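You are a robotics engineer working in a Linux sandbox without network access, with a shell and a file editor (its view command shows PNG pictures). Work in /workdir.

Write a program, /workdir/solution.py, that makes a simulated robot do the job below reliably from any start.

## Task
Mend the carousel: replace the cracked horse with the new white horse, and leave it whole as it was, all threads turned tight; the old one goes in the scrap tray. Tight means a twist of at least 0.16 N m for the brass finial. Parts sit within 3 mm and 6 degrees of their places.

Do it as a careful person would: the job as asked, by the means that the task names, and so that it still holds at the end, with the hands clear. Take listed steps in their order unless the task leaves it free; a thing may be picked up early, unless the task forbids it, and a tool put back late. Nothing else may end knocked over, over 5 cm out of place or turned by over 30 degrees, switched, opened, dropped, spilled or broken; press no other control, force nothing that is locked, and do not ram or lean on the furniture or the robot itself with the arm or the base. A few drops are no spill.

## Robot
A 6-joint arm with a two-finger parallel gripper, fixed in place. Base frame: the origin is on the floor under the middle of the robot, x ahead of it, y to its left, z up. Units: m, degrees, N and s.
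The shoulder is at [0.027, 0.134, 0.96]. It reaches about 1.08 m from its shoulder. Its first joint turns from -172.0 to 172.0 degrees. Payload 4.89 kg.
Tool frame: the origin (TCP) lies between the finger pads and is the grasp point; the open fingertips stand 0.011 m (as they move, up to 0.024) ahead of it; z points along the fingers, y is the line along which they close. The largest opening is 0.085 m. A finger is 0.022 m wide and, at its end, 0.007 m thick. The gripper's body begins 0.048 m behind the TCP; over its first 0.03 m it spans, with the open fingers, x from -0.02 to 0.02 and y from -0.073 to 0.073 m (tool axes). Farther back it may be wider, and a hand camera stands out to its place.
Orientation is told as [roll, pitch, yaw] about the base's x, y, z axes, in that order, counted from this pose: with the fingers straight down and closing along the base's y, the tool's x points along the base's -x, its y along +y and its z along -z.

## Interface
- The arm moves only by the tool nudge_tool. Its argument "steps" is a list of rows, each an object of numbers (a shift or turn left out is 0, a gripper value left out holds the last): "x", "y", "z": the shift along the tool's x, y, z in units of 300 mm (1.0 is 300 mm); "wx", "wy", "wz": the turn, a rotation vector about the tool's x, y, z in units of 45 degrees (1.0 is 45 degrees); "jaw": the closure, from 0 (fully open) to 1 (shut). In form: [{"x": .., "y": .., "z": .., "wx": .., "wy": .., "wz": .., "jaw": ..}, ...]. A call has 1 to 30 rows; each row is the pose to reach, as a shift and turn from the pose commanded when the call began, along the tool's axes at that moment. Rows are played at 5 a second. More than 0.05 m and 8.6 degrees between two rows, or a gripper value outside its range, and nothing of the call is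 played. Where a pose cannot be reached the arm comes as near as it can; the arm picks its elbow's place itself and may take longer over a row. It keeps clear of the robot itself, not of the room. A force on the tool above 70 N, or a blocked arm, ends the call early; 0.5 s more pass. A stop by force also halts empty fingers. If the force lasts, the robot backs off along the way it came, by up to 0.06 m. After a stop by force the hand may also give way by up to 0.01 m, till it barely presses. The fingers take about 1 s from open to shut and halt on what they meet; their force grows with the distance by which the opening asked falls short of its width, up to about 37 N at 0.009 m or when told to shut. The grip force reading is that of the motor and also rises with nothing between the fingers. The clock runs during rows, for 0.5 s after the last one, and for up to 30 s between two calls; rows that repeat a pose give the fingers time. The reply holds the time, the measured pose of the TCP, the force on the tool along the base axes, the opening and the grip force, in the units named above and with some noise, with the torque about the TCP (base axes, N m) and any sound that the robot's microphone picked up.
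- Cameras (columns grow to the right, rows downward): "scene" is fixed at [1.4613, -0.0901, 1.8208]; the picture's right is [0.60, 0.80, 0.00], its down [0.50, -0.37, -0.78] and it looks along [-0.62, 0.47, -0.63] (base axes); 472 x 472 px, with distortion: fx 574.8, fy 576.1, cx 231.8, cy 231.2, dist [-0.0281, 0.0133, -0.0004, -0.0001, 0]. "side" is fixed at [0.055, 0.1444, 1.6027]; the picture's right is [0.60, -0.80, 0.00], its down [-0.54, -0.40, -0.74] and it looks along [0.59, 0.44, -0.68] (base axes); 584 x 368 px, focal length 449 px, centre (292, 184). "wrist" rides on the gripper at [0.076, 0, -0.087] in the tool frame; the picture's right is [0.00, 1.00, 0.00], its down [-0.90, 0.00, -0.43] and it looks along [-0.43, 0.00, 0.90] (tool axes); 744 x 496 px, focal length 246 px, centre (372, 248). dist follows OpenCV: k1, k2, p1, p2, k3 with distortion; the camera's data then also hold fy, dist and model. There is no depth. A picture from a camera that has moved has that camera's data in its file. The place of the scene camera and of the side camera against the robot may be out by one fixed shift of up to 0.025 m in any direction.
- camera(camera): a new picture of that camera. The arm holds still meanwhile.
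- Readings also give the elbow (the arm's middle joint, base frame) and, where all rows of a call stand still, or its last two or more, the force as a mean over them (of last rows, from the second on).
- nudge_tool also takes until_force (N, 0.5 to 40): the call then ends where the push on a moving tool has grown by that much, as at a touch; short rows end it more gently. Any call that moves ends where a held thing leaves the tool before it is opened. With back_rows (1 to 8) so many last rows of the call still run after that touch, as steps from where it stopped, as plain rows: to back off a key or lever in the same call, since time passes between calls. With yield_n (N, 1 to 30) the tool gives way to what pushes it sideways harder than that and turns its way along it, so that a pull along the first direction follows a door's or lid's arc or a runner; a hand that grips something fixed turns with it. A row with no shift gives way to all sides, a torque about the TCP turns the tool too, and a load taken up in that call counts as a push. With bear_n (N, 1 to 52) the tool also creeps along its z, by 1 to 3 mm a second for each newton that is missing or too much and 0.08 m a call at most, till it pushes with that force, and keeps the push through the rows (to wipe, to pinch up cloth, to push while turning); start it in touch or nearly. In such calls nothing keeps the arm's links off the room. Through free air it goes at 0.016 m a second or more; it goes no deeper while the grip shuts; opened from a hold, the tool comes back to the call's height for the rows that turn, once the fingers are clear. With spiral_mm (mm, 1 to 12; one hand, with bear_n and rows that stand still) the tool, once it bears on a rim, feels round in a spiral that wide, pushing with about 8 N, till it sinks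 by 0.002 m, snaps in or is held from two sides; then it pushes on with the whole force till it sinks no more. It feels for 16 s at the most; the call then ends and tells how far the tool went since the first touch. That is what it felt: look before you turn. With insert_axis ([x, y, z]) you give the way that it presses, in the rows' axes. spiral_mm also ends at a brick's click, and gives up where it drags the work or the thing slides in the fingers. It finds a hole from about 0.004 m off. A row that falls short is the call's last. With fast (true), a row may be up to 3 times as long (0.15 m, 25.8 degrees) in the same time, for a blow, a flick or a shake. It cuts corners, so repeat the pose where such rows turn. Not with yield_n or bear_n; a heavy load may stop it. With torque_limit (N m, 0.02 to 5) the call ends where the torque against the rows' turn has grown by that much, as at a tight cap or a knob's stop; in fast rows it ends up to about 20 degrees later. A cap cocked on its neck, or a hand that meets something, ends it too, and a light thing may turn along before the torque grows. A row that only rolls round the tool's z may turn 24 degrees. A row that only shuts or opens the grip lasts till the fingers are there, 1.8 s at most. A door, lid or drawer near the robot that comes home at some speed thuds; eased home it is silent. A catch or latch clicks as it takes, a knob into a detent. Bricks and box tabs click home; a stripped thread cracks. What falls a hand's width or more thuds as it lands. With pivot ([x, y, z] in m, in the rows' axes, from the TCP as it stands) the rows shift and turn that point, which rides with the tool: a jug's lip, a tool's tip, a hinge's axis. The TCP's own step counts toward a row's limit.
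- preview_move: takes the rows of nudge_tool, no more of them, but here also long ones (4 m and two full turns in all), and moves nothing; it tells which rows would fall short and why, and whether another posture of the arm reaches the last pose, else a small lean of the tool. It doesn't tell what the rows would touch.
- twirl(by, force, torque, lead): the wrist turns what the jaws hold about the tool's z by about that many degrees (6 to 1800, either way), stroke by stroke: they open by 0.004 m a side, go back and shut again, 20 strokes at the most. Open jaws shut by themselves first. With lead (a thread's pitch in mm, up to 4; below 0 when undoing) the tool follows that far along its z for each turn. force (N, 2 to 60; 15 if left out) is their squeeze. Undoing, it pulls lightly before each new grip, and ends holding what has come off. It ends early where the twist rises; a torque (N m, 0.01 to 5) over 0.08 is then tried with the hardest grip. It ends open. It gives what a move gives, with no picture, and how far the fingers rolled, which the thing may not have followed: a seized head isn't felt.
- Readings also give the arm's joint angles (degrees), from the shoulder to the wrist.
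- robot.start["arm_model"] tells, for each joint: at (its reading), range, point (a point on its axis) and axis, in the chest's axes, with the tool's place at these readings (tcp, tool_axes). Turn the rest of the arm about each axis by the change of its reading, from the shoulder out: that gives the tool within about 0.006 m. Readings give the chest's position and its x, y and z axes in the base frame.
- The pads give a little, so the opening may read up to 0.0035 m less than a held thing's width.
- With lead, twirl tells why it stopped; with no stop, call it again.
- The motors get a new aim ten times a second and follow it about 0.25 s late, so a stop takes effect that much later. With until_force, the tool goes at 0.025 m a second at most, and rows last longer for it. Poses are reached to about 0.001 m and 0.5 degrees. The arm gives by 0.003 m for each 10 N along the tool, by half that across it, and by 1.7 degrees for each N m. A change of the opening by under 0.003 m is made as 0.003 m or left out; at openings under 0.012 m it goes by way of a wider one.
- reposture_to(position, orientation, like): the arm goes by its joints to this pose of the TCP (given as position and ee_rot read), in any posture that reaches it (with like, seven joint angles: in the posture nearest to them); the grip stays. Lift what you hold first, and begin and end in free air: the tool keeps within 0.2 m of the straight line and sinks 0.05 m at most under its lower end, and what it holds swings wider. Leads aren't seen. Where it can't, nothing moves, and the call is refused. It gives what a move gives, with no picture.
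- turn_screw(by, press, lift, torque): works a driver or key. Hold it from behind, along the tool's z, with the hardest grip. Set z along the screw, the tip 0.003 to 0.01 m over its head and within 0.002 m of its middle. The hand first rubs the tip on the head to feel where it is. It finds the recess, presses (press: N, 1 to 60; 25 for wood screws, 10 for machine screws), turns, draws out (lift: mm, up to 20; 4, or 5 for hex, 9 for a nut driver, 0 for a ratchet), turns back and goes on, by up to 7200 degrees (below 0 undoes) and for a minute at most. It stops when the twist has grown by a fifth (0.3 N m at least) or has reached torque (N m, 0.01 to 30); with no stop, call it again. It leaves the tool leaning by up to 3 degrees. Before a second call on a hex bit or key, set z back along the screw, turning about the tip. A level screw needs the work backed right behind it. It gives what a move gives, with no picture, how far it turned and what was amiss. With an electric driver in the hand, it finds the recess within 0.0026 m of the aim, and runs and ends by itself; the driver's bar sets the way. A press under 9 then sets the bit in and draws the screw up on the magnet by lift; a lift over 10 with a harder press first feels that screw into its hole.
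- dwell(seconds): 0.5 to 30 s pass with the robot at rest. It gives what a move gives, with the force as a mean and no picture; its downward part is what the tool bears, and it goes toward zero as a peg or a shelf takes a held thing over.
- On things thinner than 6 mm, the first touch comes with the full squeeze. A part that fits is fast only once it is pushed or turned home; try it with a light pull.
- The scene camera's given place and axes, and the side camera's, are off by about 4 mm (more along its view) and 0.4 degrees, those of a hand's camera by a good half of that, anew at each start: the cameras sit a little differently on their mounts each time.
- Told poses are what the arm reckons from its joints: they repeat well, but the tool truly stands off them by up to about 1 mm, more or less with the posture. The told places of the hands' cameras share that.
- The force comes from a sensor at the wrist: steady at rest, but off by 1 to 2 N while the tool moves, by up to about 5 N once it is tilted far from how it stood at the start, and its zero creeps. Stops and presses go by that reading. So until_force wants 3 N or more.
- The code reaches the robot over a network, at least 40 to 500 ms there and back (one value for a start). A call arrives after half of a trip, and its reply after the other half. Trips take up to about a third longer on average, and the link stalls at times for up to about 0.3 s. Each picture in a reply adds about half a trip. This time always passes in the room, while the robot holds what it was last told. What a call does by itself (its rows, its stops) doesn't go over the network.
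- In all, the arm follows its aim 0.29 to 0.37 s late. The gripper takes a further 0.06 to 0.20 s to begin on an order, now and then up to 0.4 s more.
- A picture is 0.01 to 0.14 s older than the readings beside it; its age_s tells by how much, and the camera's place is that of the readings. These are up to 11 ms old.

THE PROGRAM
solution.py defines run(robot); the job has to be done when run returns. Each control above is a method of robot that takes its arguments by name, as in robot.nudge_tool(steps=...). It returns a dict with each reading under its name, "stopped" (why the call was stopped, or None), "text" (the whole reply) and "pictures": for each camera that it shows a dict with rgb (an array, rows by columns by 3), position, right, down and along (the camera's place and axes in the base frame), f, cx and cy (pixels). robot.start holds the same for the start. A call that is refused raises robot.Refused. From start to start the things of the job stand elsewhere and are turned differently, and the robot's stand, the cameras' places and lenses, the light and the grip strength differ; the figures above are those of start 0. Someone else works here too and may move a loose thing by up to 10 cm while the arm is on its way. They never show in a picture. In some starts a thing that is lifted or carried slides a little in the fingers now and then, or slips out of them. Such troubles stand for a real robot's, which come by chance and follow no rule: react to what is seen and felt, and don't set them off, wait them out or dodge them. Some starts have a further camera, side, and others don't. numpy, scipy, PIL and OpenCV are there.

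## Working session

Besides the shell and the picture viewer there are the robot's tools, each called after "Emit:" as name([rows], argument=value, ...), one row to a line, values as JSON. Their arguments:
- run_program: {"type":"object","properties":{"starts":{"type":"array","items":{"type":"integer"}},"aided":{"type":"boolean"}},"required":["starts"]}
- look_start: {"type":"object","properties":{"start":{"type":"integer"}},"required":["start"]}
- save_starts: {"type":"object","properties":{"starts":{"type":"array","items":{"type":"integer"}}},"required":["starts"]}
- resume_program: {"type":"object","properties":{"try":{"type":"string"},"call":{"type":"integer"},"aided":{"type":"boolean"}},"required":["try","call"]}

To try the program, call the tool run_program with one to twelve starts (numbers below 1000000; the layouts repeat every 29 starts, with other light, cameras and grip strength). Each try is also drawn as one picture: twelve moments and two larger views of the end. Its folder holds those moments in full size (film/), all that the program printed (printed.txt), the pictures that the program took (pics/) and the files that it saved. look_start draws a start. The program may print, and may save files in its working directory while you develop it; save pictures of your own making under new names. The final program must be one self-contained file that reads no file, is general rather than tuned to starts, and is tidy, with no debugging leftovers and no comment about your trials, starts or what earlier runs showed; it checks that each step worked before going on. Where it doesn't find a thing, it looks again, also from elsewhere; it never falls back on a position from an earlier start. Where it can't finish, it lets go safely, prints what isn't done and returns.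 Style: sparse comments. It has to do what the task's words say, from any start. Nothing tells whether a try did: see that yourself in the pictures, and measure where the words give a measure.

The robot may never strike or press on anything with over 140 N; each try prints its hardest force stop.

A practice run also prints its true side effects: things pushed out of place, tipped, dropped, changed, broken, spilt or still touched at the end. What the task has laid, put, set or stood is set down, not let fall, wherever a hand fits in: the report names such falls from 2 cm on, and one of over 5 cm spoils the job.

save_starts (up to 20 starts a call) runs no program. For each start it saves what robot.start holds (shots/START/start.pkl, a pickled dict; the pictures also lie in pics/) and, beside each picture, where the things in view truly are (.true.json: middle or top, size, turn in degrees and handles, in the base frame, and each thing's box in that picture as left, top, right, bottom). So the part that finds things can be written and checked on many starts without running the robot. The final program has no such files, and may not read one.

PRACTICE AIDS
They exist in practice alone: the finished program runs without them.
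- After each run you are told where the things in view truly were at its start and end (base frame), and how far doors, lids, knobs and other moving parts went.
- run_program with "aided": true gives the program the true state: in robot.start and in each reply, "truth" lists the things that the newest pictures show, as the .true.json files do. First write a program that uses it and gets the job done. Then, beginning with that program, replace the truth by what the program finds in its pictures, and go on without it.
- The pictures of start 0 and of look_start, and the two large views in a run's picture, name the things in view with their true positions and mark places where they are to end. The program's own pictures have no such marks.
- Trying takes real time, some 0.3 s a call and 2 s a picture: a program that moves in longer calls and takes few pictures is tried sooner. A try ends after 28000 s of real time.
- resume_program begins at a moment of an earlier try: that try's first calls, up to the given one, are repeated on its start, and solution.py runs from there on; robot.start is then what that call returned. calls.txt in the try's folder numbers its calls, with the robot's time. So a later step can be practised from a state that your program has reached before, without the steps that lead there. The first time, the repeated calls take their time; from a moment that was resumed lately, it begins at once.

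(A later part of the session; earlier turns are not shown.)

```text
truly, at the start (base frame, m): carousel base middle [0.538, 0.506, 0.899], turned 2.0 degrees; white horse middle [0.712, 0.447, 0.855], turned 19.0 degrees; white horse middle [0.588, 0.509, 0.891], turned 92.0 degrees; white horse middle [0.535, 0.555, 0.891], turned -178.0 degrees; white horse middle [0.488, 0.502, 0.891], turned -88.0 degrees; striped canopy middle [0.538, 0.506, 0.961], turned 2.0 degrees; brass finial middle [0.538, 0.506, 1.004], turned 2.0 degrees; cracked horse middle [0.541, 0.456, 0.891], turned 2.0 degrees; scrap tray top [0.355, 0.515, 0.804], turned 0.0 degrees; scrap tray middle [0.355, 0.515, 0.817], turned 0.0 degrees
truly, at the end (base frame, m): carousel base middle [0.561, 0.527, 0.899], turned 23.0 degrees; white horse middle [0.689, 0.51, 0.807], turned 138.0 degrees; white horse middle [0.607, 0.547, 0.891], turned 113.0 degrees; white horse middle [0.541, 0.572, 0.891], turned -157.0 degrees; white horse middle [0.516, 0.506, 0.891], turned -67.0 degrees; striped canopy middle [0.503, 0.696, 0.827], turned -17.0 degrees; brass finial middle [0.382, 0.666, 0.815], turned 71.0 degrees; cracked horse middle [0.353, 0.507, 0.811], turned -18.0 degrees; scrap tray top [0.355, 0.515, 0.804], turned 0.0 degrees; scrap tray middle [0.355, 0.515, 0.817], turned 0.0 degrees; wooden block middle [0.711, 0.449, 0.808], turned 19.0 degrees
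truly, parts that move: top wrapping sideboard drawer slides from 0 (shut) to 308 (open) mm: 0 at the start, 0 to 0 on the way, 0 at the end
                                                                                                                                                                                                                                                                                                                                                                                                                                                                                                                                                                                                                                                                                                                                                                                                                                                                                                                                                                                                                                                                                                                                                                                                                                                                                                                                                                                                                                                                                                                                                                                                                                                                                                                                                                                                                                                                                                                                                                                                                                                                                                                                                                                                                                                                                                                                                   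                                                                                                                                                                                                                                               .

start 58: the program ran to its end; ended at 112 s after 46 calls; force stops 0; side effects: none; picture: runs/027_start58/film.png
truly, at the start (base frame, m): carousel base middle [0.573, 0.685, 0.899], turned -23.0 degrees; white horse middle [0.722, 0.509, 0.855], turned -32.0 degrees; white horse middle [0.619, 0.666, 0.891], turned 67.0 degrees; white horse middle [0.526, 0.704, 0.891], turned -113.0 degrees; striped canopy middle [0.573, 0.685, 0.961], turned -23.0 degrees; brass finial middle [0.573, 0.685, 1.004], turned -23.0 degrees; cracked horse middle [0.554, 0.639, 0.891], turned -23.0 degrees; scrap tray top [0.355, 0.565, 0.804], turned 0.0 degrees
truly, at the end (base frame, m): carousel base middle [0.573, 0.685, 0.899], turned -23.0 degrees; white horse middle [0.722, 0.509, 0.855], turned -32.0 degrees; white horse middle [0.619, 0.666, 0.891], turned 67.0 degrees; striped canopy middle [0.573, 0.685, 0.961], turned -23.0 degrees; brass finial middle [0.573, 0.685, 1.004], turned -23.0 degrees; cracked horse middle [0.554, 0.639, 0.891], turned -23.0 degrees; scrap tray top [0.355, 0.565, 0.804], turned 0.0 degrees; scrap tray middle [0.355, 0.565, 0.817], turned 0.0 degrees; wooden block middle [0.722, 0.51, 0.808], turned -32.0 degrees
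truly, parts that move: top wrapping sideboard drawer slides from 0 (shut) to 308 (open) mm: 0 at the start, 0 to 0 on the way, 0 at the end
                                                                                                                                                                                                                                                                                                                                                                                                                                                                                                                                                                                                                                                                                                                                                                                                                                                                                                                                                                                                                                                                                                                                                                                                                                                                                                                                                                                                                                                                                                                                                                                                                                                                                                                                                                                                                                                                                                                                                                                                                                                                                                                                                                                                                                                                                                                                                   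                                                                                                                                                                                                                                               .
```

```bash
cd /workdir && wc -l src/*.py && python3 dev/st.py 027_start58 40; tail -c 2500 runs/027_start58/printed.txt
```

```text
   15 src/p0_head.py
  284 src/p1_geom.py
  464 src/p2_parts.py
  153 src/p3_arm.py
  127 src/p4_room.py
  399 src/p5_job.py
  461 src/p6_steps.py
 1903 total
== 027_start58
11: Could not find the parts: a pose is out of reach.
24: Could not find the parts: a pose is out of reach.
37: Could not find the parts: a pose is out of reach.
50: Could not find the parts: a pose is out of reach.
63: Could not find the parts: a pose is out of reach.
68: Not done: lay the cracked horse in the tray; find the parts; take the finial off; take the canopy off; find the cracked horse; fit the new horse; put the canopy back; screw the finial tight.
                                                                                                                                                                                                                                                                                                                                                                                                                                                                                                                                                                                                                                                                                                                                                                                                                                                                                                                                                                                                                                                                                                                                                                                                                                                                                                                                                                                                                                         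                                                                                                                                                                                                                                                                                                                                                                                                                                                                                                                                                                                                                                                                                                                                                                                                                                                                                                                                                                                                                                                                                                                                                         .
```

```bash
cd /workdir && cat src/p6_steps.py
```

```text
# ---------------------------------------------------------------- the job

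STROKE, TIGHT, ATTEMPTS = 236.0, 0.22, 5
STROKE_RISE = PITCH * STROKE / 360


class Job(Bench):
    def __init__(self, robot):
        super().__init__(robot)
        self.rise, self.threaded = 0.0, True
        self.pulled = self.scrapped = False
        self.sweep = self.canopy_yaw = None

    def survey(self):
        """Finds everything, and calibrates the hand camera on the canopy."""
        arm, canopy = self.arm, self.canopy
        chart = Chart((0, 0), 1.0, 0.006)
        maps = [np.abs(stripe_map(chart, View(picture), TABLE + CANOPY_SEAT)).astype(np.float32)
                for picture in arm.robot.start['pictures'].values()]
        for cell in chart.peaks(sum(cv2.dilate(m, np.ones((9, 9))) + 0.3 * m for m in maps), 0.2, 0.0):
            self.centre = at_height(chart.xy[cell], TABLE)
            with suppress(Trouble):
                first = self.search(canopy)
                break
        else:
            raise Trouble('the carousel is not found')
        gains = CREAM / np.median(first.colours(canopy.pose(CREAM_STRIPES))[0], 0)
        first.rgb *= gains
        arm.balance *= gains
        facing, start = Room([first], canopy.pose.p).facing, canopy.pose
        views = [self.sight(canopy, lambda: hand(canopy.pose.p + 0.1 * EZ - 0.08 * heading(facing), facing, 25), 0.045)]
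        high = min(facing + STROKE / 2, joints(finial_grip(canopy.pose.p, facing))[1] + ROLL_LIMIT - 8)
        self.sweep = high - STROKE, high
        for yaw in np.linspace(high, high - STROKE, 3):
            views.append(self.sight(canopy, lambda: self.over_finial(yaw)))
        if gap(start.p, canopy.pose.p) > 0.008:
            raise Trouble('the carousel has been moved')
        guess = upright(at_height(canopy.pose.p, TABLE + CANOPY_SEAT), canopy.pose.yaw)
        canopy.pose = fit(canopy_model, [first] + views, guess, (0.005, 0.005, 0.001, 0, 3), (6, 4, 3, 2, 2, 2),
                          np.r_[[0.003] * 3, np.radians([0.4] * 3)])
        self.centre = at_height(canopy.pose.p, TABLE)
        self.room = Room(views[1:], self.centre)
        for part in (self.tray, self.block):
            if not any(part.spot(view, self.centre) for view in [first] + views):
                self.search(part)
        for point, radius in ((self.centre, 0.13), (self.tray.pose.p, 0.15), (self.block.pose.p, 0.1)):
            self.room.explain(point, radius)

    # ---- the finial

    def over_finial(self, yaw):
        return finial_grip(self.canopy.pose((0, 0, HUB_TOP + 0.03)), yaw)

    def grip_on_rod(self, yaw):
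        """Grips the finial if it is seen on the rod, and tells whether it was."""
        view = self.sight(self.canopy, lambda: self.over_finial(yaw), 0.045)
        self.centre = at_height(self.canopy.pose.p, TABLE)
        self.tray.spot(view)
        self.block.spot(view)
        pose = upright(self.canopy.pose((0, 0, HUB_TOP + self.rise)))
        if not self.threaded and gold(view.colours(pose(FINIAL_MARKS[GOLD][:, :3]))[0]).mean() < 0.55:
            self.finial.fallen = True
            return False
        self.finial.pose, self.finial.fallen = pose, False
        self.grip(self.finial, finial_grip(pose.p, yaw))
        return True

    def regrip(self, yaw, opening):
        """Opens, goes round to that yaw on the carousel's axis, and closes to the opening."""
        arm = self.arm
        arm.jaws(FINIAL_WIDTH + 0.009)
        arm.roll(to_state(arm.aim)[5] - yaw)
        seen = self.canopy.match(arm.look(), self.canopy.pose)
        if seen and gap(seen.p, self.canopy.pose.p) > 0.0015:
            self.canopy.pose = seen
        self.finial.pose = upright(self.canopy.pose((0, 0, HUB_TOP + self.rise)))
        arm.settle(finial_grip(self.finial.pose.p, yaw))
        arm.jaws(opening)
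        self.grasp = arm.tool.inv() @ self.finial.pose
        self.grasp.p[1] = 0
        self.check_grip()

    def pull_test(self, force):
        """Tells whether the thread holds the finial; if not, it is lifted off the rod."""
        arm = self.arm
        low = arm.tool.p[2]
        arm.touch(raised(arm.aim, 0.008), force)
        self.check_grip()
        self.threaded = arm.tool.p[2] < low + 0.0015
        if not self.threaded:
            arm.go(Pose(at_height(arm.aim.p, low + 0.012), arm.aim.R), pace=0.004)
        return self.threaded

    def canopy_room(self):
        """The spot that is kept free for the canopy while that is still to come off."""
        due = self.canopy.pose.p[2] > TABLE + 0.05 and not self.pulled
        return [disc(self.parking(self.canopy)[0], CANOPY_RADIUS, 0)] if due else []

    def retrieve_finial(self):
        if self.finial.fallen:
            self.stand(self.finial, self.canopy_room())

    def unscrew(self):
        for _ in range(16):
            if self.threaded:
                self.rise = min(self.rise + STROKE_RISE, THREAD)
                share = 1.0 if self.rise < THREAD else 0.5
                self.arm.roll(-share * STROKE, -share * STROKE_RISE)
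            if self.rise == THREAD and not self.pull_test(3.0):
                return
            self.regrip(self.sweep[0], 0.0)
        raise Trouble('the finial does not come off')

    def remove_finial(self):
        finial = self.finial
        point, yaw = self.parking(finial, self.canopy_room())
        if not self.held:
            if not self.grip_on_rod(self.sweep[0]):
                return
            self.unscrew()
        self.look()
        self.lay(upright(point, finial.pose.yaw + yaw - to_state(self.arm.tool)[5]))
        finial.fallen = not finial.spot(self.look())

    def take_finial(self):
        finial = self.finial
        yaw = self.stand(finial)
        self.sight(finial, lambda: finial_grip(at_height(finial.pose.p, TABLE + 0.03), yaw), 0.045)
        self.grip(finial, finial_grip(finial.pose.p, yaw))
        self.arm.go(raised(self.arm.aim, 0.012), pace=0.006)

    def over_rod(self):
        canopy = self.canopy
        for _ in range(4):
            self.centre = at_height(canopy.pose.p, TABLE)
            self.carry(finial_grip(self.centre + (ROD_TOP + 0.012) * EZ, self.sweep[1] - STROKE / 2))
            if not canopy.spot(self.look()):
                self.search(canopy)
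            elif gap(self.centre, canopy.pose.p) < 0.008:
                return
        raise Trouble('the canopy does not stay put')

    def start_thread(self):
        """The fingers keep hold of the finial until its thread has caught."""
        arm = self.arm
        for nudge in NUDGES:
            self.over_rod()
            tip = at_height(self.canopy.pose.p + nudge, TABLE + ROD_TOP)
            above = self.tool_for(upright(tip + 0.01 * EZ, self.finial.pose.yaw))
            arm.settle(above)
            arm.touch(raised(above, -0.019))
            self.check_grip()
            arm.roll(STROKE / 2, step=12.0, bear_n=3.0)
            if self.pull_test(5.0):
                self.rise = THREAD - STROKE_RISE / 2
                return
        raise Trouble('the thread does not catch')

    def screw_on(self):
        arm, finial = self.arm, self.finial
        if self.held:
            ready = not finial.fallen and abs(arm.width - FINIAL_WIDTH) < 0.0028 and finial.pose.lean < 8
        else:
            ready = gap(finial.pose.p, self.canopy.pose.p) < 0.03 and self.grip_on_rod(self.room.facing)
        if not ready:
            self.take_finial()
        if not self.threaded:
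            self.start_thread()
        for _ in range(16):
            self.regrip(self.sweep[1], FINIAL_WIDTH - 0.0035)
            slow = self.rise < STROKE_RISE + 0.7 * PITCH
            stopped = arm.roll(STROKE, min(STROKE_RISE, self.rise), 9.0 if slow else 24.0, torque_limit=0.08)
            self.rise = max(self.rise - PITCH * (self.sweep[1] - to_state(arm.tool)[5]) / 360, 0.0)
            if stopped and slow:
                break
        self.rise = 0.0
        self.regrip(self.room.facing, 0.0)
        if not any('torque asked' in arm.twirl(by=180, torque=TIGHT, lead=1.0) for _ in range(3)):
            raise Trouble('the finial does not get tight')
        self.release()

    # ---- the canopy

    def take_canopy(self):
        canopy = self.canopy

        def grip():
            grips = [hub_grip(canopy.pose.p, outward(canopy.pose.p) + swing) for swing in (0, 30, -30, 60, -60)]
            obstacles = self.obstacles(canopy, 'rod')
            return max(grips, key=lambda tool: min(ease(tool, obstacles, 0.045), 0.005))

        view = self.search(canopy)
        self.tray.spot(view)
        self.block.spot(view)
        self.sight(canopy, lambda: backed(grip(), 0.035), 0.045)
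        on_column = canopy.pose.p[2] > TABLE + 0.05
        if on_column:
            self.centre, self.canopy_yaw = at_height(canopy.pose.p, TABLE), self.canopy_yaw or canopy.pose.yaw
        self.grip(canopy, grip())
        self.arm.go(raised(self.arm.aim, ROD_TOP - CANOPY_SEAT + 0.008 if on_column else 0.02), pace=0.01)

    def canopy_sits(self):
        """Looks whether the canopy is on its column."""
        canopy, seat = self.canopy, upright(self.centre + CANOPY_SEAT * EZ, self.canopy.pose.yaw)
        if canopy.fallen:
            self.travel(next(self.overviews()))
        before, canopy.pose = canopy.pose, seat
        sits = canopy.spot(self.look()) and close(upright(canopy.pose.p), upright(seat.p), 0.005, 1)
        canopy.pose, canopy.fallen = canopy.pose if sits else before, not sits
        return sits

    def remove_canopy(self):
        canopy = self.canopy
        if not canopy.fallen or not self.held and self.canopy_sits():
            point, yaw = self.parking(canopy)
            if not self.held:
                self.take_canopy()
            self.look()
            self.lay(upright(point, canopy.pose.yaw + yaw - to_state(self.arm.tool)[5]))
            canopy.fallen = not canopy.spot(self.look())
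        if canopy.fallen:
            self.stand(canopy)

    def close_canopy(self):
        canopy = self.canopy
        if canopy.fallen:
            if not self.held and self.canopy_sits():
                return
            self.stand(canopy)
        if not self.held:
            self.take_canopy()
        self.look()

        def above(yaw):
            return self.tool_for(upright(self.base.pose((ROD_TOP + 0.01) * EZ), yaw))

        # As it was if the arm can do that; else turned on by whole stripes.
        turn = max(self.canopy_yaw + 60 * np.array([0, 1, -1, 2, -2, 3]), key=lambda yaw: (
            abs(wrap(to_state(above(yaw))[5] - outward(self.centre))) < 80, min(spare(above(yaw)), 0.003)))
        self.carry(above(turn))
        self.look()
        self.seat(lambda: upright(self.base.pose(CANOPY_SEAT * EZ), turn), ROD_TOP - CANOPY_SEAT - CANOPY_BORE,
                  self.base)
        self.release()
        self.centre = at_height(self.base.pose.p, TABLE)
        if not self.canopy_sits():
            raise Trouble('the canopy does not sit on its column')

    # ---- the horses

    def place(self):
        return socket_pose(self.base.pose, self.socket)

    def find_cracked(self):
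        base, facing = self.base, self.room.facing
        for swing in (0, 50, -50):
            self.travel(hand(at_height(self.centre - 0.07 * heading(facing + swing), 1.04), facing + swing, 20), 0.02)
            view = self.look()
            if not base.spot(view, self.centre):
                view = self.search(base)
            self.centre = at_height(base.pose.p, TABLE)
            tans = [tanness(view, socket_pose(base.pose, k)) for k in range(4)]
            if max(tans) > 0.3:
                self.socket = int(np.argmax(tans))
                self.old.pose = self.place()
                return
        raise Trouble('no horse looks cracked')

    def in_socket(self, horse):
        """Looks at the socket from close by, and tells whether that horse stands in it."""
        view = self.sight(self.base, lambda: backed(pole_grip(self.place(), 0, 35), 0.035), 0.018)
        self.centre = at_height(self.base.pose.p, TABLE)
        found = horse.match(view, self.place(), 1.5)
        tan = tanness(view, self.place()) * (1 if horse is self.old else -1)
        if found and tan > 0.2 and horse_likeness(view, found) > 0.5 and close(found, self.place(), 0.003, 8):
            horse.pose = found
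            return True
        return False

    def gate(self, towards):
        """A pose beside the socket by which a horse gets in or out without passing over the others."""
        steps = ((0.07, -0.01), (-0.07, -0.01), (0.045, -0.035), (-0.045, -0.035), (0, -0.05))
        return min((self.place() @ upright((x, y, CARRY - TABLE - DECK)) for x, y in steps),
                   key=lambda pose: gap(pose.p, towards))

    def beds(self):
        old = self.old
        yaw = old.pose.course if old.pose.lean > 45 else to_state(self.arm.tool)[5]
        return rests(old, self.tray.pose(TRAY_FLOOR * EZ), old.lying(), yaw)

    def take_old(self):
        """Takes the cracked horse from its socket, or from wherever it has fallen."""
        arm, old = self.arm, self.old
        if gap(old.pose.p, self.place().p) < 0.03 and self.in_socket(old):
            self.grip(old, pole_grip(old.pose, 0, 35))
            self.pulled = True
            arm.go(raised(arm.aim, CARRY - old.pose.p[2]), pace=0.006)
            self.look()
            arm.go(self.tool_for(self.gate(self.tray.pose.p)), pace=0.03)
        elif self.pulled:
            self.scrapped = False
            self.locate(old)
            self.scrapped = self.in_tray(old.pose)
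            self.pick_up(old, self.beds())
        else:
            raise Trouble('the cracked horse is not seen in its socket')

    def scrap_old(self):
        old, tray = self.old, self.tray
        if not self.held:
            self.take_old()
        for _ in range(4):
            before, carried = tray.pose, self.arm.tool @ self.grasp
            self.carry(self.tool_for(old.resting(at_height(tray.pose.p, TABLE + TRAY_TOP + 0.013), carried.R)))
            if not tray.spot(self.look()):
                self.search(tray)
            elif gap(before.p, tray.pose.p) < 0.01:
                break
        self.lay(self.reachable(self.beds()))
        self.locate(old)
        self.scrapped = self.in_tray(old.pose)
        if not self.scrapped:
            raise Trouble('the cracked horse does not lie in the tray')

    def in_tray(self, horse):
        ends = self.tray.pose.inv()(horse([(0, 0, 0), (0, 0, POLE_TOP)]))
        return np.abs(ends[:, :2]).max() < TRAY_HALF and ends[:, 2].max() < TRAY_TOP

    def take_new(self):
        """Takes the new horse off its block. Tells whether it stood there."""
        arm, new, block = self.arm, self.new, self.block

        def aloof():
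            away = outward(block.pose.p)
            return eased(hand(at_height(block.pose.p - 0.06 * heading(away), 1.02), away + 20, 15))

        view = self.sight(block, aloof, 0.018)
        stand = max((upright(BLOCK_SEAT * EZ, 90 * k) for k in range(4)),
                    key=lambda pose: horse_likeness(view, block.pose @ pose))
        if horse_likeness(view, block.pose @ stand) < 0.5:
            return False
        obstacles = self.obstacles(new)

        def margin(choice):
            here, there = (pole_grip(pose, *choice) for pose in (block.pose @ stand, self.place()))
            return min(0.012, ease(here, obstacles, 0.02), spare(there), spare(raised(there, 0.03)))

        choice = max(((swing, tilt) for tilt in (25, 35, 10) for swing in (0, -15, 15, -30, 30, -45, 45)), key=margin)
        view = self.sight(block, lambda: backed(pole_grip(block.pose @ stand, *choice), 0.035), height=0.99)
        found = new.match(view, block.pose @ stand, 1.5)
        if not found:
            return False
        new.pose = found
        self.grip(new, pole_grip(new.pose, *choice))
        arm.go(raised(arm.aim, 0.02), pace=0.006)
        return True

    def stand_new(self):
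        """Puts the new horse back on its block after a fall, or else where it can be gripped for that."""
        new, block = self.new, self.block
        if not self.held:
            new.pose = new.pose or block.pose
            self.locate(new)
        yaws = sorted(block.pose.yaw + 90 * np.arange(4), key=lambda yaw: abs(wrap(yaw + 90 - outward(block.pose.p))))
        goals = [upright(block.pose(BLOCK_SEAT * EZ), yaw) for yaw in yaws]
        if not self.held:
            self.pick_up(new, goals)
        goal = self.reachable(goals)
        if goal.lean > 1:
            self.lay(goal)
            return
        stand = block.pose.inv() @ goal
        self.carry(self.tool_for(raised(goal, 0.03)))
        block.spot(self.look())
        self.seat(lambda: block.pose @ stand, PEG, block)
        self.release()

    def fit_new(self):
        arm, new, base = self.arm, self.new, self.base
        for _ in range(6):
            if self.held and self.fit_to_seat() or not self.held and self.take_new():
                break
            if not self.held and new.pose and gap(new.pose.p, self.place().p) < 0.03 and self.in_socket(new):
                return
            self.stand_new()
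        else:
            raise Trouble('the new horse cannot be taken')
        base.spot(self.look())
        for _ in range(3):
            self.centre = at_height(base.pose.p, TABLE)
            self.carry(self.tool_for(self.gate(new.pose.p)))
            if not base.spot(self.look()):
                self.search(base)
            elif gap(self.centre, base.pose.p) < 0.008:
                break
        arm.go(self.tool_for(raised(self.place(), CARRY - TABLE - DECK)), pace=0.02)
        base.spot(self.look())
        self.seat(self.place, PEG, base)
        self.release()
        if not self.in_socket(new):
            raise Trouble('the new horse does not sit in its socket')

    def fit_to_seat(self):
        """Tells whether the horse is held so that the hand stays outside the carousel."""
        return ease(self.tool_for(self.place()), self.obstacles('column', 'rod'), 0.02) > 0.003 \
            and self.grasp.inv().R[1, 2] > 0.1

    # ---- when a step has failed

    def recover(self):
        """Gets the hand into free air; it keeps what it holds, unless the thread holds that too."""
        arm = self.arm
        arm.feel(2.0)
        if self.held is self.finial and self.threaded:
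            self.release()
        if not self.held:
            arm.jaws(max(arm.width, 0.02) + 0.004 * (arm.width < 0.04))
        with suppress(Trouble):
            arm.go(eased(raised(arm.aim, 0.02)), pace=0.01)
        if self.held:
            self.look()

    def finish(self):
        """Puts down what is still held, and takes the hand away."""
        part = self.held
        with suppress(Trouble):
            if part:
                attitudes = part.lying() if isinstance(part, Horse) else part.standing() + part.lying()
                self.lay(self.reachable(self.parked(part, attitudes)))
        with suppress(Trouble):
            if self.centre is not None:
                self.travel(next(self.overviews()))


def run(robot):
    job = Job(robot)
    steps = [(job.survey, 'find the parts'), (job.remove_finial, 'take the finial off'),
             (job.retrieve_finial, 'stand the finial up'), (job.remove_canopy, 'take the canopy off'),
             (job.find_cracked, 'find the cracked horse'), (job.retrieve_finial, 'stand the finial up'),
             (job.scrap_old, 'lay the cracked horse in the tray'), (job.fit_new, 'fit the new horse'),
             (job.close_canopy, 'put the canopy back'), (job.screw_on, 'screw the finial tight')]
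    failures = 0
    while steps and failures < ATTEMPTS:
        step, task = steps[0]
        try:
            step()
            steps, failures = steps[1:], 0
        except (Trouble, robot.Refused) as trouble:
            failures += 3 if isinstance(trouble, Lost) else 1
            print(f'Could not {task}: {trouble}.')
            with suppress(Trouble, robot.Refused):
                job.recover()
            if isinstance(trouble, Lost) and step in (job.retrieve_finial, job.scrap_old) and not job.held:
                steps, failures = steps[1:], 0
    with suppress(robot.Refused):
        job.finish()
    undone = [task for step, task in steps if step not in (job.retrieve_finial, job.scrap_old)]
    undone[:0] = ['lay the cracked horse in the tray'] * (not job.scrapped)
    print('Not done: ' + '; '.join(undone) + '.' if undone else 'The carousel is mended.')
```

```bash
cd /workdir && cat src/p0_head.py src/p3_arm.py src/p4_room.py
```

```text
"""Mend the carousel: swap the cracked horse for the new one and close it up again.

Every part is located by fitting a small 3D edge model to pictures of the hand camera.
Each step is checked by sight or touch and repeated if it did not work.
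"""
from contextlib import suppress
from copy import copy
from itertools import product, takewhile

import cv2
import numpy as np
from scipy.spatial.transform import Rotation

MM = 0.001
EX, EY, EZ = np.eye(3)


# ---------------------------------------------------------------- the arm

SHOULDER = np.array([0.06, 0.0, 0.96])
ARM_SPAN, ARM_SIDE, WRIST_SIDE, WRIST_STEP, HAND_LENGTH = 0.811, 0.134, 0.127, 0.100, 0.242
ARM_NEAR, ROLL_LIMIT, FULL_OPENING = 0.355, 168.0, 0.085
DOWN = np.diag([-1.0, 1.0, -1.0])


class Trouble(Exception):
    """A step did not work out."""


class Lost(Trouble):
    """A part cannot be found or got at."""


def hand(p, yaw, tilt=0.0):
    """A tool pose: the camera looks towards yaw, and the fingers point that way by tilt."""
    return Pose(p, turned(EZ, yaw) @ turned(EY, -tilt) @ DOWN)


def backed(tool, by):
    return Pose(tool.p - by * tool.R[:, 2], tool.R)


def outward(point):
    return bearing(point - SHOULDER)


def joints(tool):
    """The reach to spare, and the angles of the first and the last joint."""
    wrist = tool.p - HAND_LENGTH * tool.R[:, 2] - SHOULDER
    first = bearing(wrist) - np.degrees(np.arcsin(ARM_SIDE / max(gap(wrist, (0, 0)), ARM_SIDE)))
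    across = heading(first + 90)
    out = unit(np.cross(tool.R[:, 2], across))
    reach = ARM_SPAN - np.linalg.norm(wrist - ARM_SIDE * across - WRIST_STEP * out)
    return reach, first, bearing((-out @ tool.R[:, 0], out @ tool.R[:, 1]))


def spare(tool):
    reach, _, last = joints(tool)
    return min(reach, (ROLL_LIMIT - abs(last)) * MM, gap(backed(tool, HAND_LENGTH).p, SHOULDER) - ARM_NEAR)


def eased(tool):
    """The same pose, leaning outward as far as it takes to reach it."""
    axis = np.cross(heading(outward(tool.p)), EZ)
    for lean in range(0, 46, 3):
        pose = Pose(tool.p, turned(axis, lean) @ tool.R)
        if joints(pose)[0] > 0.004:
            break
    return pose


def to_state(tool):
    """Place, swing away from the vertical, and the yaw that the last joint can get to."""
    swing = unit(np.cross(tool.R[:, 2], EZ)) * np.degrees(np.arccos(np.clip(-tool.R[2, 2], -1, 1)))
    yaw = Pose(tool.p, turned(swing, -1) @ tool.R @ DOWN).yaw
    _, first, last = joints(tool)
    return np.r_[tool.p, swing[:2], first - last + wrap(yaw - first + last)]


def from_state(state):
    return Pose(state[:3], turned(np.r_[state[3:5], 0], 1) @ turned(EZ, state[5]) @ DOWN)


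def waypoints(poses, pace, swing):
    states, way = [to_state(pose) for pose in poses], []
    for a, b in zip(states, states[1:]):
        count = int(max(np.linalg.norm((b - a)[:3]) / pace, np.linalg.norm((b - a)[3:]) / swing)) + 1
        way += list(np.linspace(a, b, count + 1)[1:])
    return way


class Arm:
    """Rows count from the commanded pose, which is not told: aim estimates it from the readings."""

    def __init__(self, robot):
        self.robot, self.mount, self.balance = robot, np.zeros(6), np.ones(3)
        self.note(robot.start)

    def note(self, reply, aim=None):
        self.reply, self.width = reply, reply['width']
        self.tool = Pose(reply['position'],
                         Rotation.from_euler('xyz', reply['ee_rot'], degrees=True).as_matrix() @ DOWN)
        if aim is None or reply['stopped'] or not close(aim, self.tool, 0.004, 3):
            self.aim, self.doubt = self.tool, 4.0
        else:
            gain = self.doubt / (1 + self.doubt)
            self.aim, self.doubt = moved(aim, gain * between(aim, self.tool)), gain + 0.1

    def play(self, moves, opening=None, **options):
        """Plays rows of shift (m) and turn (degrees) in the tool's axes. Tells if it was stopped."""
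        jaw = {} if opening is None else {'jaw': 1 - opening / FULL_OPENING}
        scale = np.repeat([0.3, 45.0], 3)
        rows = [dict(zip(('x', 'y', 'z', 'wx', 'wy', 'wz'), (move / scale).tolist()), **jaw) for move in moves]
        aim = None if 'bear_n' in options else moved(self.aim, moves[-1])
        self.note(self.robot.nudge_tool(steps=rows, **options), aim)
        return bool(self.reply['stopped'])

    def follow(self, poses, pace, opening=None, **options):
        start, way = to_state(self.aim), waypoints([self.aim, *poses], pace, 7.5)
        while way:
            part = list(takewhile(lambda state: np.linalg.norm((state - start)[3:]) < 160, way[:29]))
            way, start = way[len(part):], part[-1]
            if self.play([between(self.aim, from_state(state)) for state in part + [start]], opening, **options):
                return True
        return False

    def go(self, *poses, pace=0.04, opening=None):
        if spare(poses[-1]) < -0.004:
            raise Trouble('a pose is out of reach')
        if self.follow(poses, pace, opening):
            raise Trouble(self.reply['stopped'])
        if not close(self.tool, poses[-1], 0.008, 6):
            raise Trouble('the arm fell short')

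    def settle(self, pose):
        for _ in range(3):
            if not close(self.tool, pose, 0.0006, 0.7):
                self.go(pose, pace=0.015)

    def touch(self, pose, force=3.0, pace=0.002):
        """Moves slowly towards the pose. Tells whether something was met on the way."""
        return self.follow([pose], pace, until_force=force)

    def roll(self, degrees, advance=0.0, step=24.0, **options):
        """Turns about the tool's z; clockwise from above is positive. Tells if it was stopped."""
        count = int(abs(degrees) / step) + 1
        shares = np.minimum(np.arange(1, count + 2) / count, 1)
        return self.play(shares[:, None] * (0, 0, advance, 0, 0, degrees), **options)

    def twirl(self, **options):
        self.note(self.robot.twirl(**options))
        return self.reply['stopped'] or ''

    def jaws(self, opening):
        self.play([np.zeros(6)], opening)

    def feel(self, seconds=0.5):
        """The mean force, with the arm at rest."""
        self.note(self.robot.dwell(seconds=seconds), self.aim)
        return np.array(self.reply.get('mean force', self.reply['force']))

    def look(self):
        for _ in range(3):
            self.picture = self.robot.camera(camera='wrist')['pictures']['wrist']
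            if np.linalg.norm(self.tool(CAMERA_AT) - self.picture['position']) < 0.001:
                break
            self.feel()
        return View(self.picture, self.width, self.mount, self.balance)


# ---------------------------------------------------------------- the sideboard
# Obstacles are clouds of points, each the top of something that stands on the sideboard.

TALL = 0.27


def disc(point, radius, height):
    r, angle = np.meshgrid(np.linspace(0, radius, int(radius / 0.015) + 2), np.arange(0, 360, 10))
    return at_height(point, TABLE + height) + (r[..., None] * heading(angle)).reshape(-1, 3)


def slab(pose, half, rim, middle):
    steps = np.linspace(-half, half, int(half / 0.005))
    return pose([(x, y, rim if max(abs(x), abs(y)) == half else middle) for x in steps for y in steps])


def shell(pose, balls):
    ways = np.vstack([np.eye(3), -np.eye(3)])
    return (pose(balls[:, :3])[:, None] + balls[:, None, 3:] * ways).reshape(-1, 3)


def placed(pose, balls):
    return np.c_[pose(balls[:, :3]), balls[:, 3]]


def arm_balls(tool, opening):
    """Balls that enclose the hand, the wrist and the end of the forearm; the first four are the fingertips."""
    half = opening / 2 / MM
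    tips = [(x, side * (half + 3), 18, 6) for x in (-6, 6) for side in (-1, 1)]
    links = [(0, side * y, z, r) for side in (-1, 1)
             for y, z, r in ((half + 4, 0, 11), (half + 12, -20, 20), (half / 2 + 30, -60, 32))]
    body = [(0, 0, -95, 45), (78, 0, -99, 30), (-42, 0, -102, 29), (0, 0, -160, 52), (0, 0, -240, 75)]
    across = heading(joints(tool)[1] + 90)
    bend = backed(tool, HAND_LENGTH).p - WRIST_STEP * unit(np.cross(tool.R[:, 2], across))
    end = bend - WRIST_SIDE * across
    forearm = end + np.outer((0.09, 0.18, 0.27), unit(SHOULDER - end) + 0.15 * EZ)
    return np.vstack([placed(tool, MM * np.array(tips + links + body)), tagged([bend, end], 0.075),
                      tagged(forearm, 0.058)])


def tip_height(tool, opening):
    corners = [(x, side * (opening / 2 + 0.007), fingertips(opening)) for x in (-0.011, 0.011) for side in (-1, 1)]
    return tool(corners)[:, 2].min()


def nearby(balls, obstacles):
    low, high = (balls[:, :3] - balls[:, 3:]).min(0) - 0.03, (balls[:, :2] + balls[:, 3:]).max(0) + 0.03
    return obstacles[(obstacles > low).all(1) & (obstacles[:, :2] < high).all(1)]


def clearance(balls, obstacles):
    apart = balls[:, None, :3] - nearby(balls, obstacles)
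    apart[..., 2] = np.maximum(apart[..., 2], 0)
    return (np.linalg.norm(apart, axis=2) - balls[:, 3:]).min(initial=1.0)


def lift_over(balls, obstacles):
    """By how much the balls must go up, or may come down, to just touch the obstacles."""
    apart = nearby(balls - (0, 0, 1, 0), obstacles) - balls[:, None, :3]
    chord = balls[:, 3:] ** 2 - (apart[..., :2] ** 2).sum(2)
    return (apart[..., 2][chord > 0] + np.sqrt(chord[chord > 0])).max(initial=-1.0)


def ease(tool, obstacles, opening):
    """The smallest margin that the arm has in this pose: to its reach, the top and the obstacles."""
    if tool.R[2, 2] > -0.3:
        return -1.0
    balls = arm_balls(tool, opening)
    margin = min(spare(tool), spare(raised(tool, 0.04)), (balls[4:, 2] - balls[4:, 3]).min() - TABLE)
    return min(margin, clearance(balls, obstacles)) if margin > 0 else -1.0


class Room:
    """What the pictures, taken from above the sideboard, show of its bare top."""

    def __init__(self, views, centre):
        self.chart = Chart(centre, 0.65, 0.005)
        self.blue = np.zeros(self.chart.xy.shape[:2], np.uint8)
        self.known = np.zeros_like(self.blue, bool)
        self.see(*views)
        points = self.chart.xy[self.bare > 0]
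        _, size, angle = cv2.minAreaRect(points.astype(np.float32))
        away = outward(at_height(centre, 0))
        self.facing = away + wrap(angle + 90 * (size[0] > size[1]) - away, 180)
        self.depth = self.chart.xy @ heading(self.facing)[:2]
        self.front, self.back = self.depth[self.bare > 0].min(), self.depth[self.bare > 0].max()

    def see(self, *views):
        for view in views:
            self.blue |= bare_table(*self.chart.look(view, TABLE)) > 0.5
        bare = cv2.medianBlur(self.blue, 3)
        _, labels, stats, _ = cv2.connectedComponentsWithStats(cv2.dilate(bare, np.ones((7, 7))))
        if len(stats) < 2:
            raise Trouble('the sideboard is not seen')
        self.bare = bare * (labels == 1 + stats[1:, cv2.CC_STAT_AREA].argmax())

    def explain(self, point, radius):
        """What hides the top round this point is a known thing."""
        self.known |= self.chart.distance(point) < radius

    def open(self):
        """The cells where a fallen part could lie."""
        near_bare = cv2.dilate(self.bare, np.ones((7, 7))) > 0
        return near_bare | self.known & (self.depth > self.front) & (self.depth < self.back)

    def off_wall(self, tool, balls):
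        """The pose, moved out from the wall until the balls clear it."""
        towards = heading(self.facing)
        excess = (balls[:, :3] @ towards + balls[:, 3]).max() - self.back + 0.01
        return Pose(tool.p - max(excess, 0) * towards, tool.R)

    def free(self, obstacles):
        """For each cell, the radius of bare top round it."""
        bare = self.bare * (self.depth > self.front)
        cells = np.round((obstacles[:, :2] - self.chart.xy[0, 0]) / self.chart.cell).astype(int)
        bare[tuple(np.clip(cells, 0, len(bare) - 1).T[::-1])] = 0
        return cv2.distanceTransform(bare, cv2.DIST_L2, 5) * self.chart.cell

    def obstacles(self):
        """The wall, and whatever else hides the top; that is taken to be tall."""
        wall = (self.depth > self.back - 0.008) & (self.depth < self.back + 0.1)
        unknown = (self.depth > self.front + 0.015) & (self.bare == 0) & ~self.known & (self.depth <= self.back)
        unknown = cv2.morphologyEx(np.uint8(unknown), cv2.MORPH_OPEN, np.ones((3, 3)))
        tops = np.dstack([self.chart.xy, TABLE + np.where(wall, 2.0, TALL * unknown)])[::2, ::2]
        return tops[tops[..., 2] > TABLE]
```

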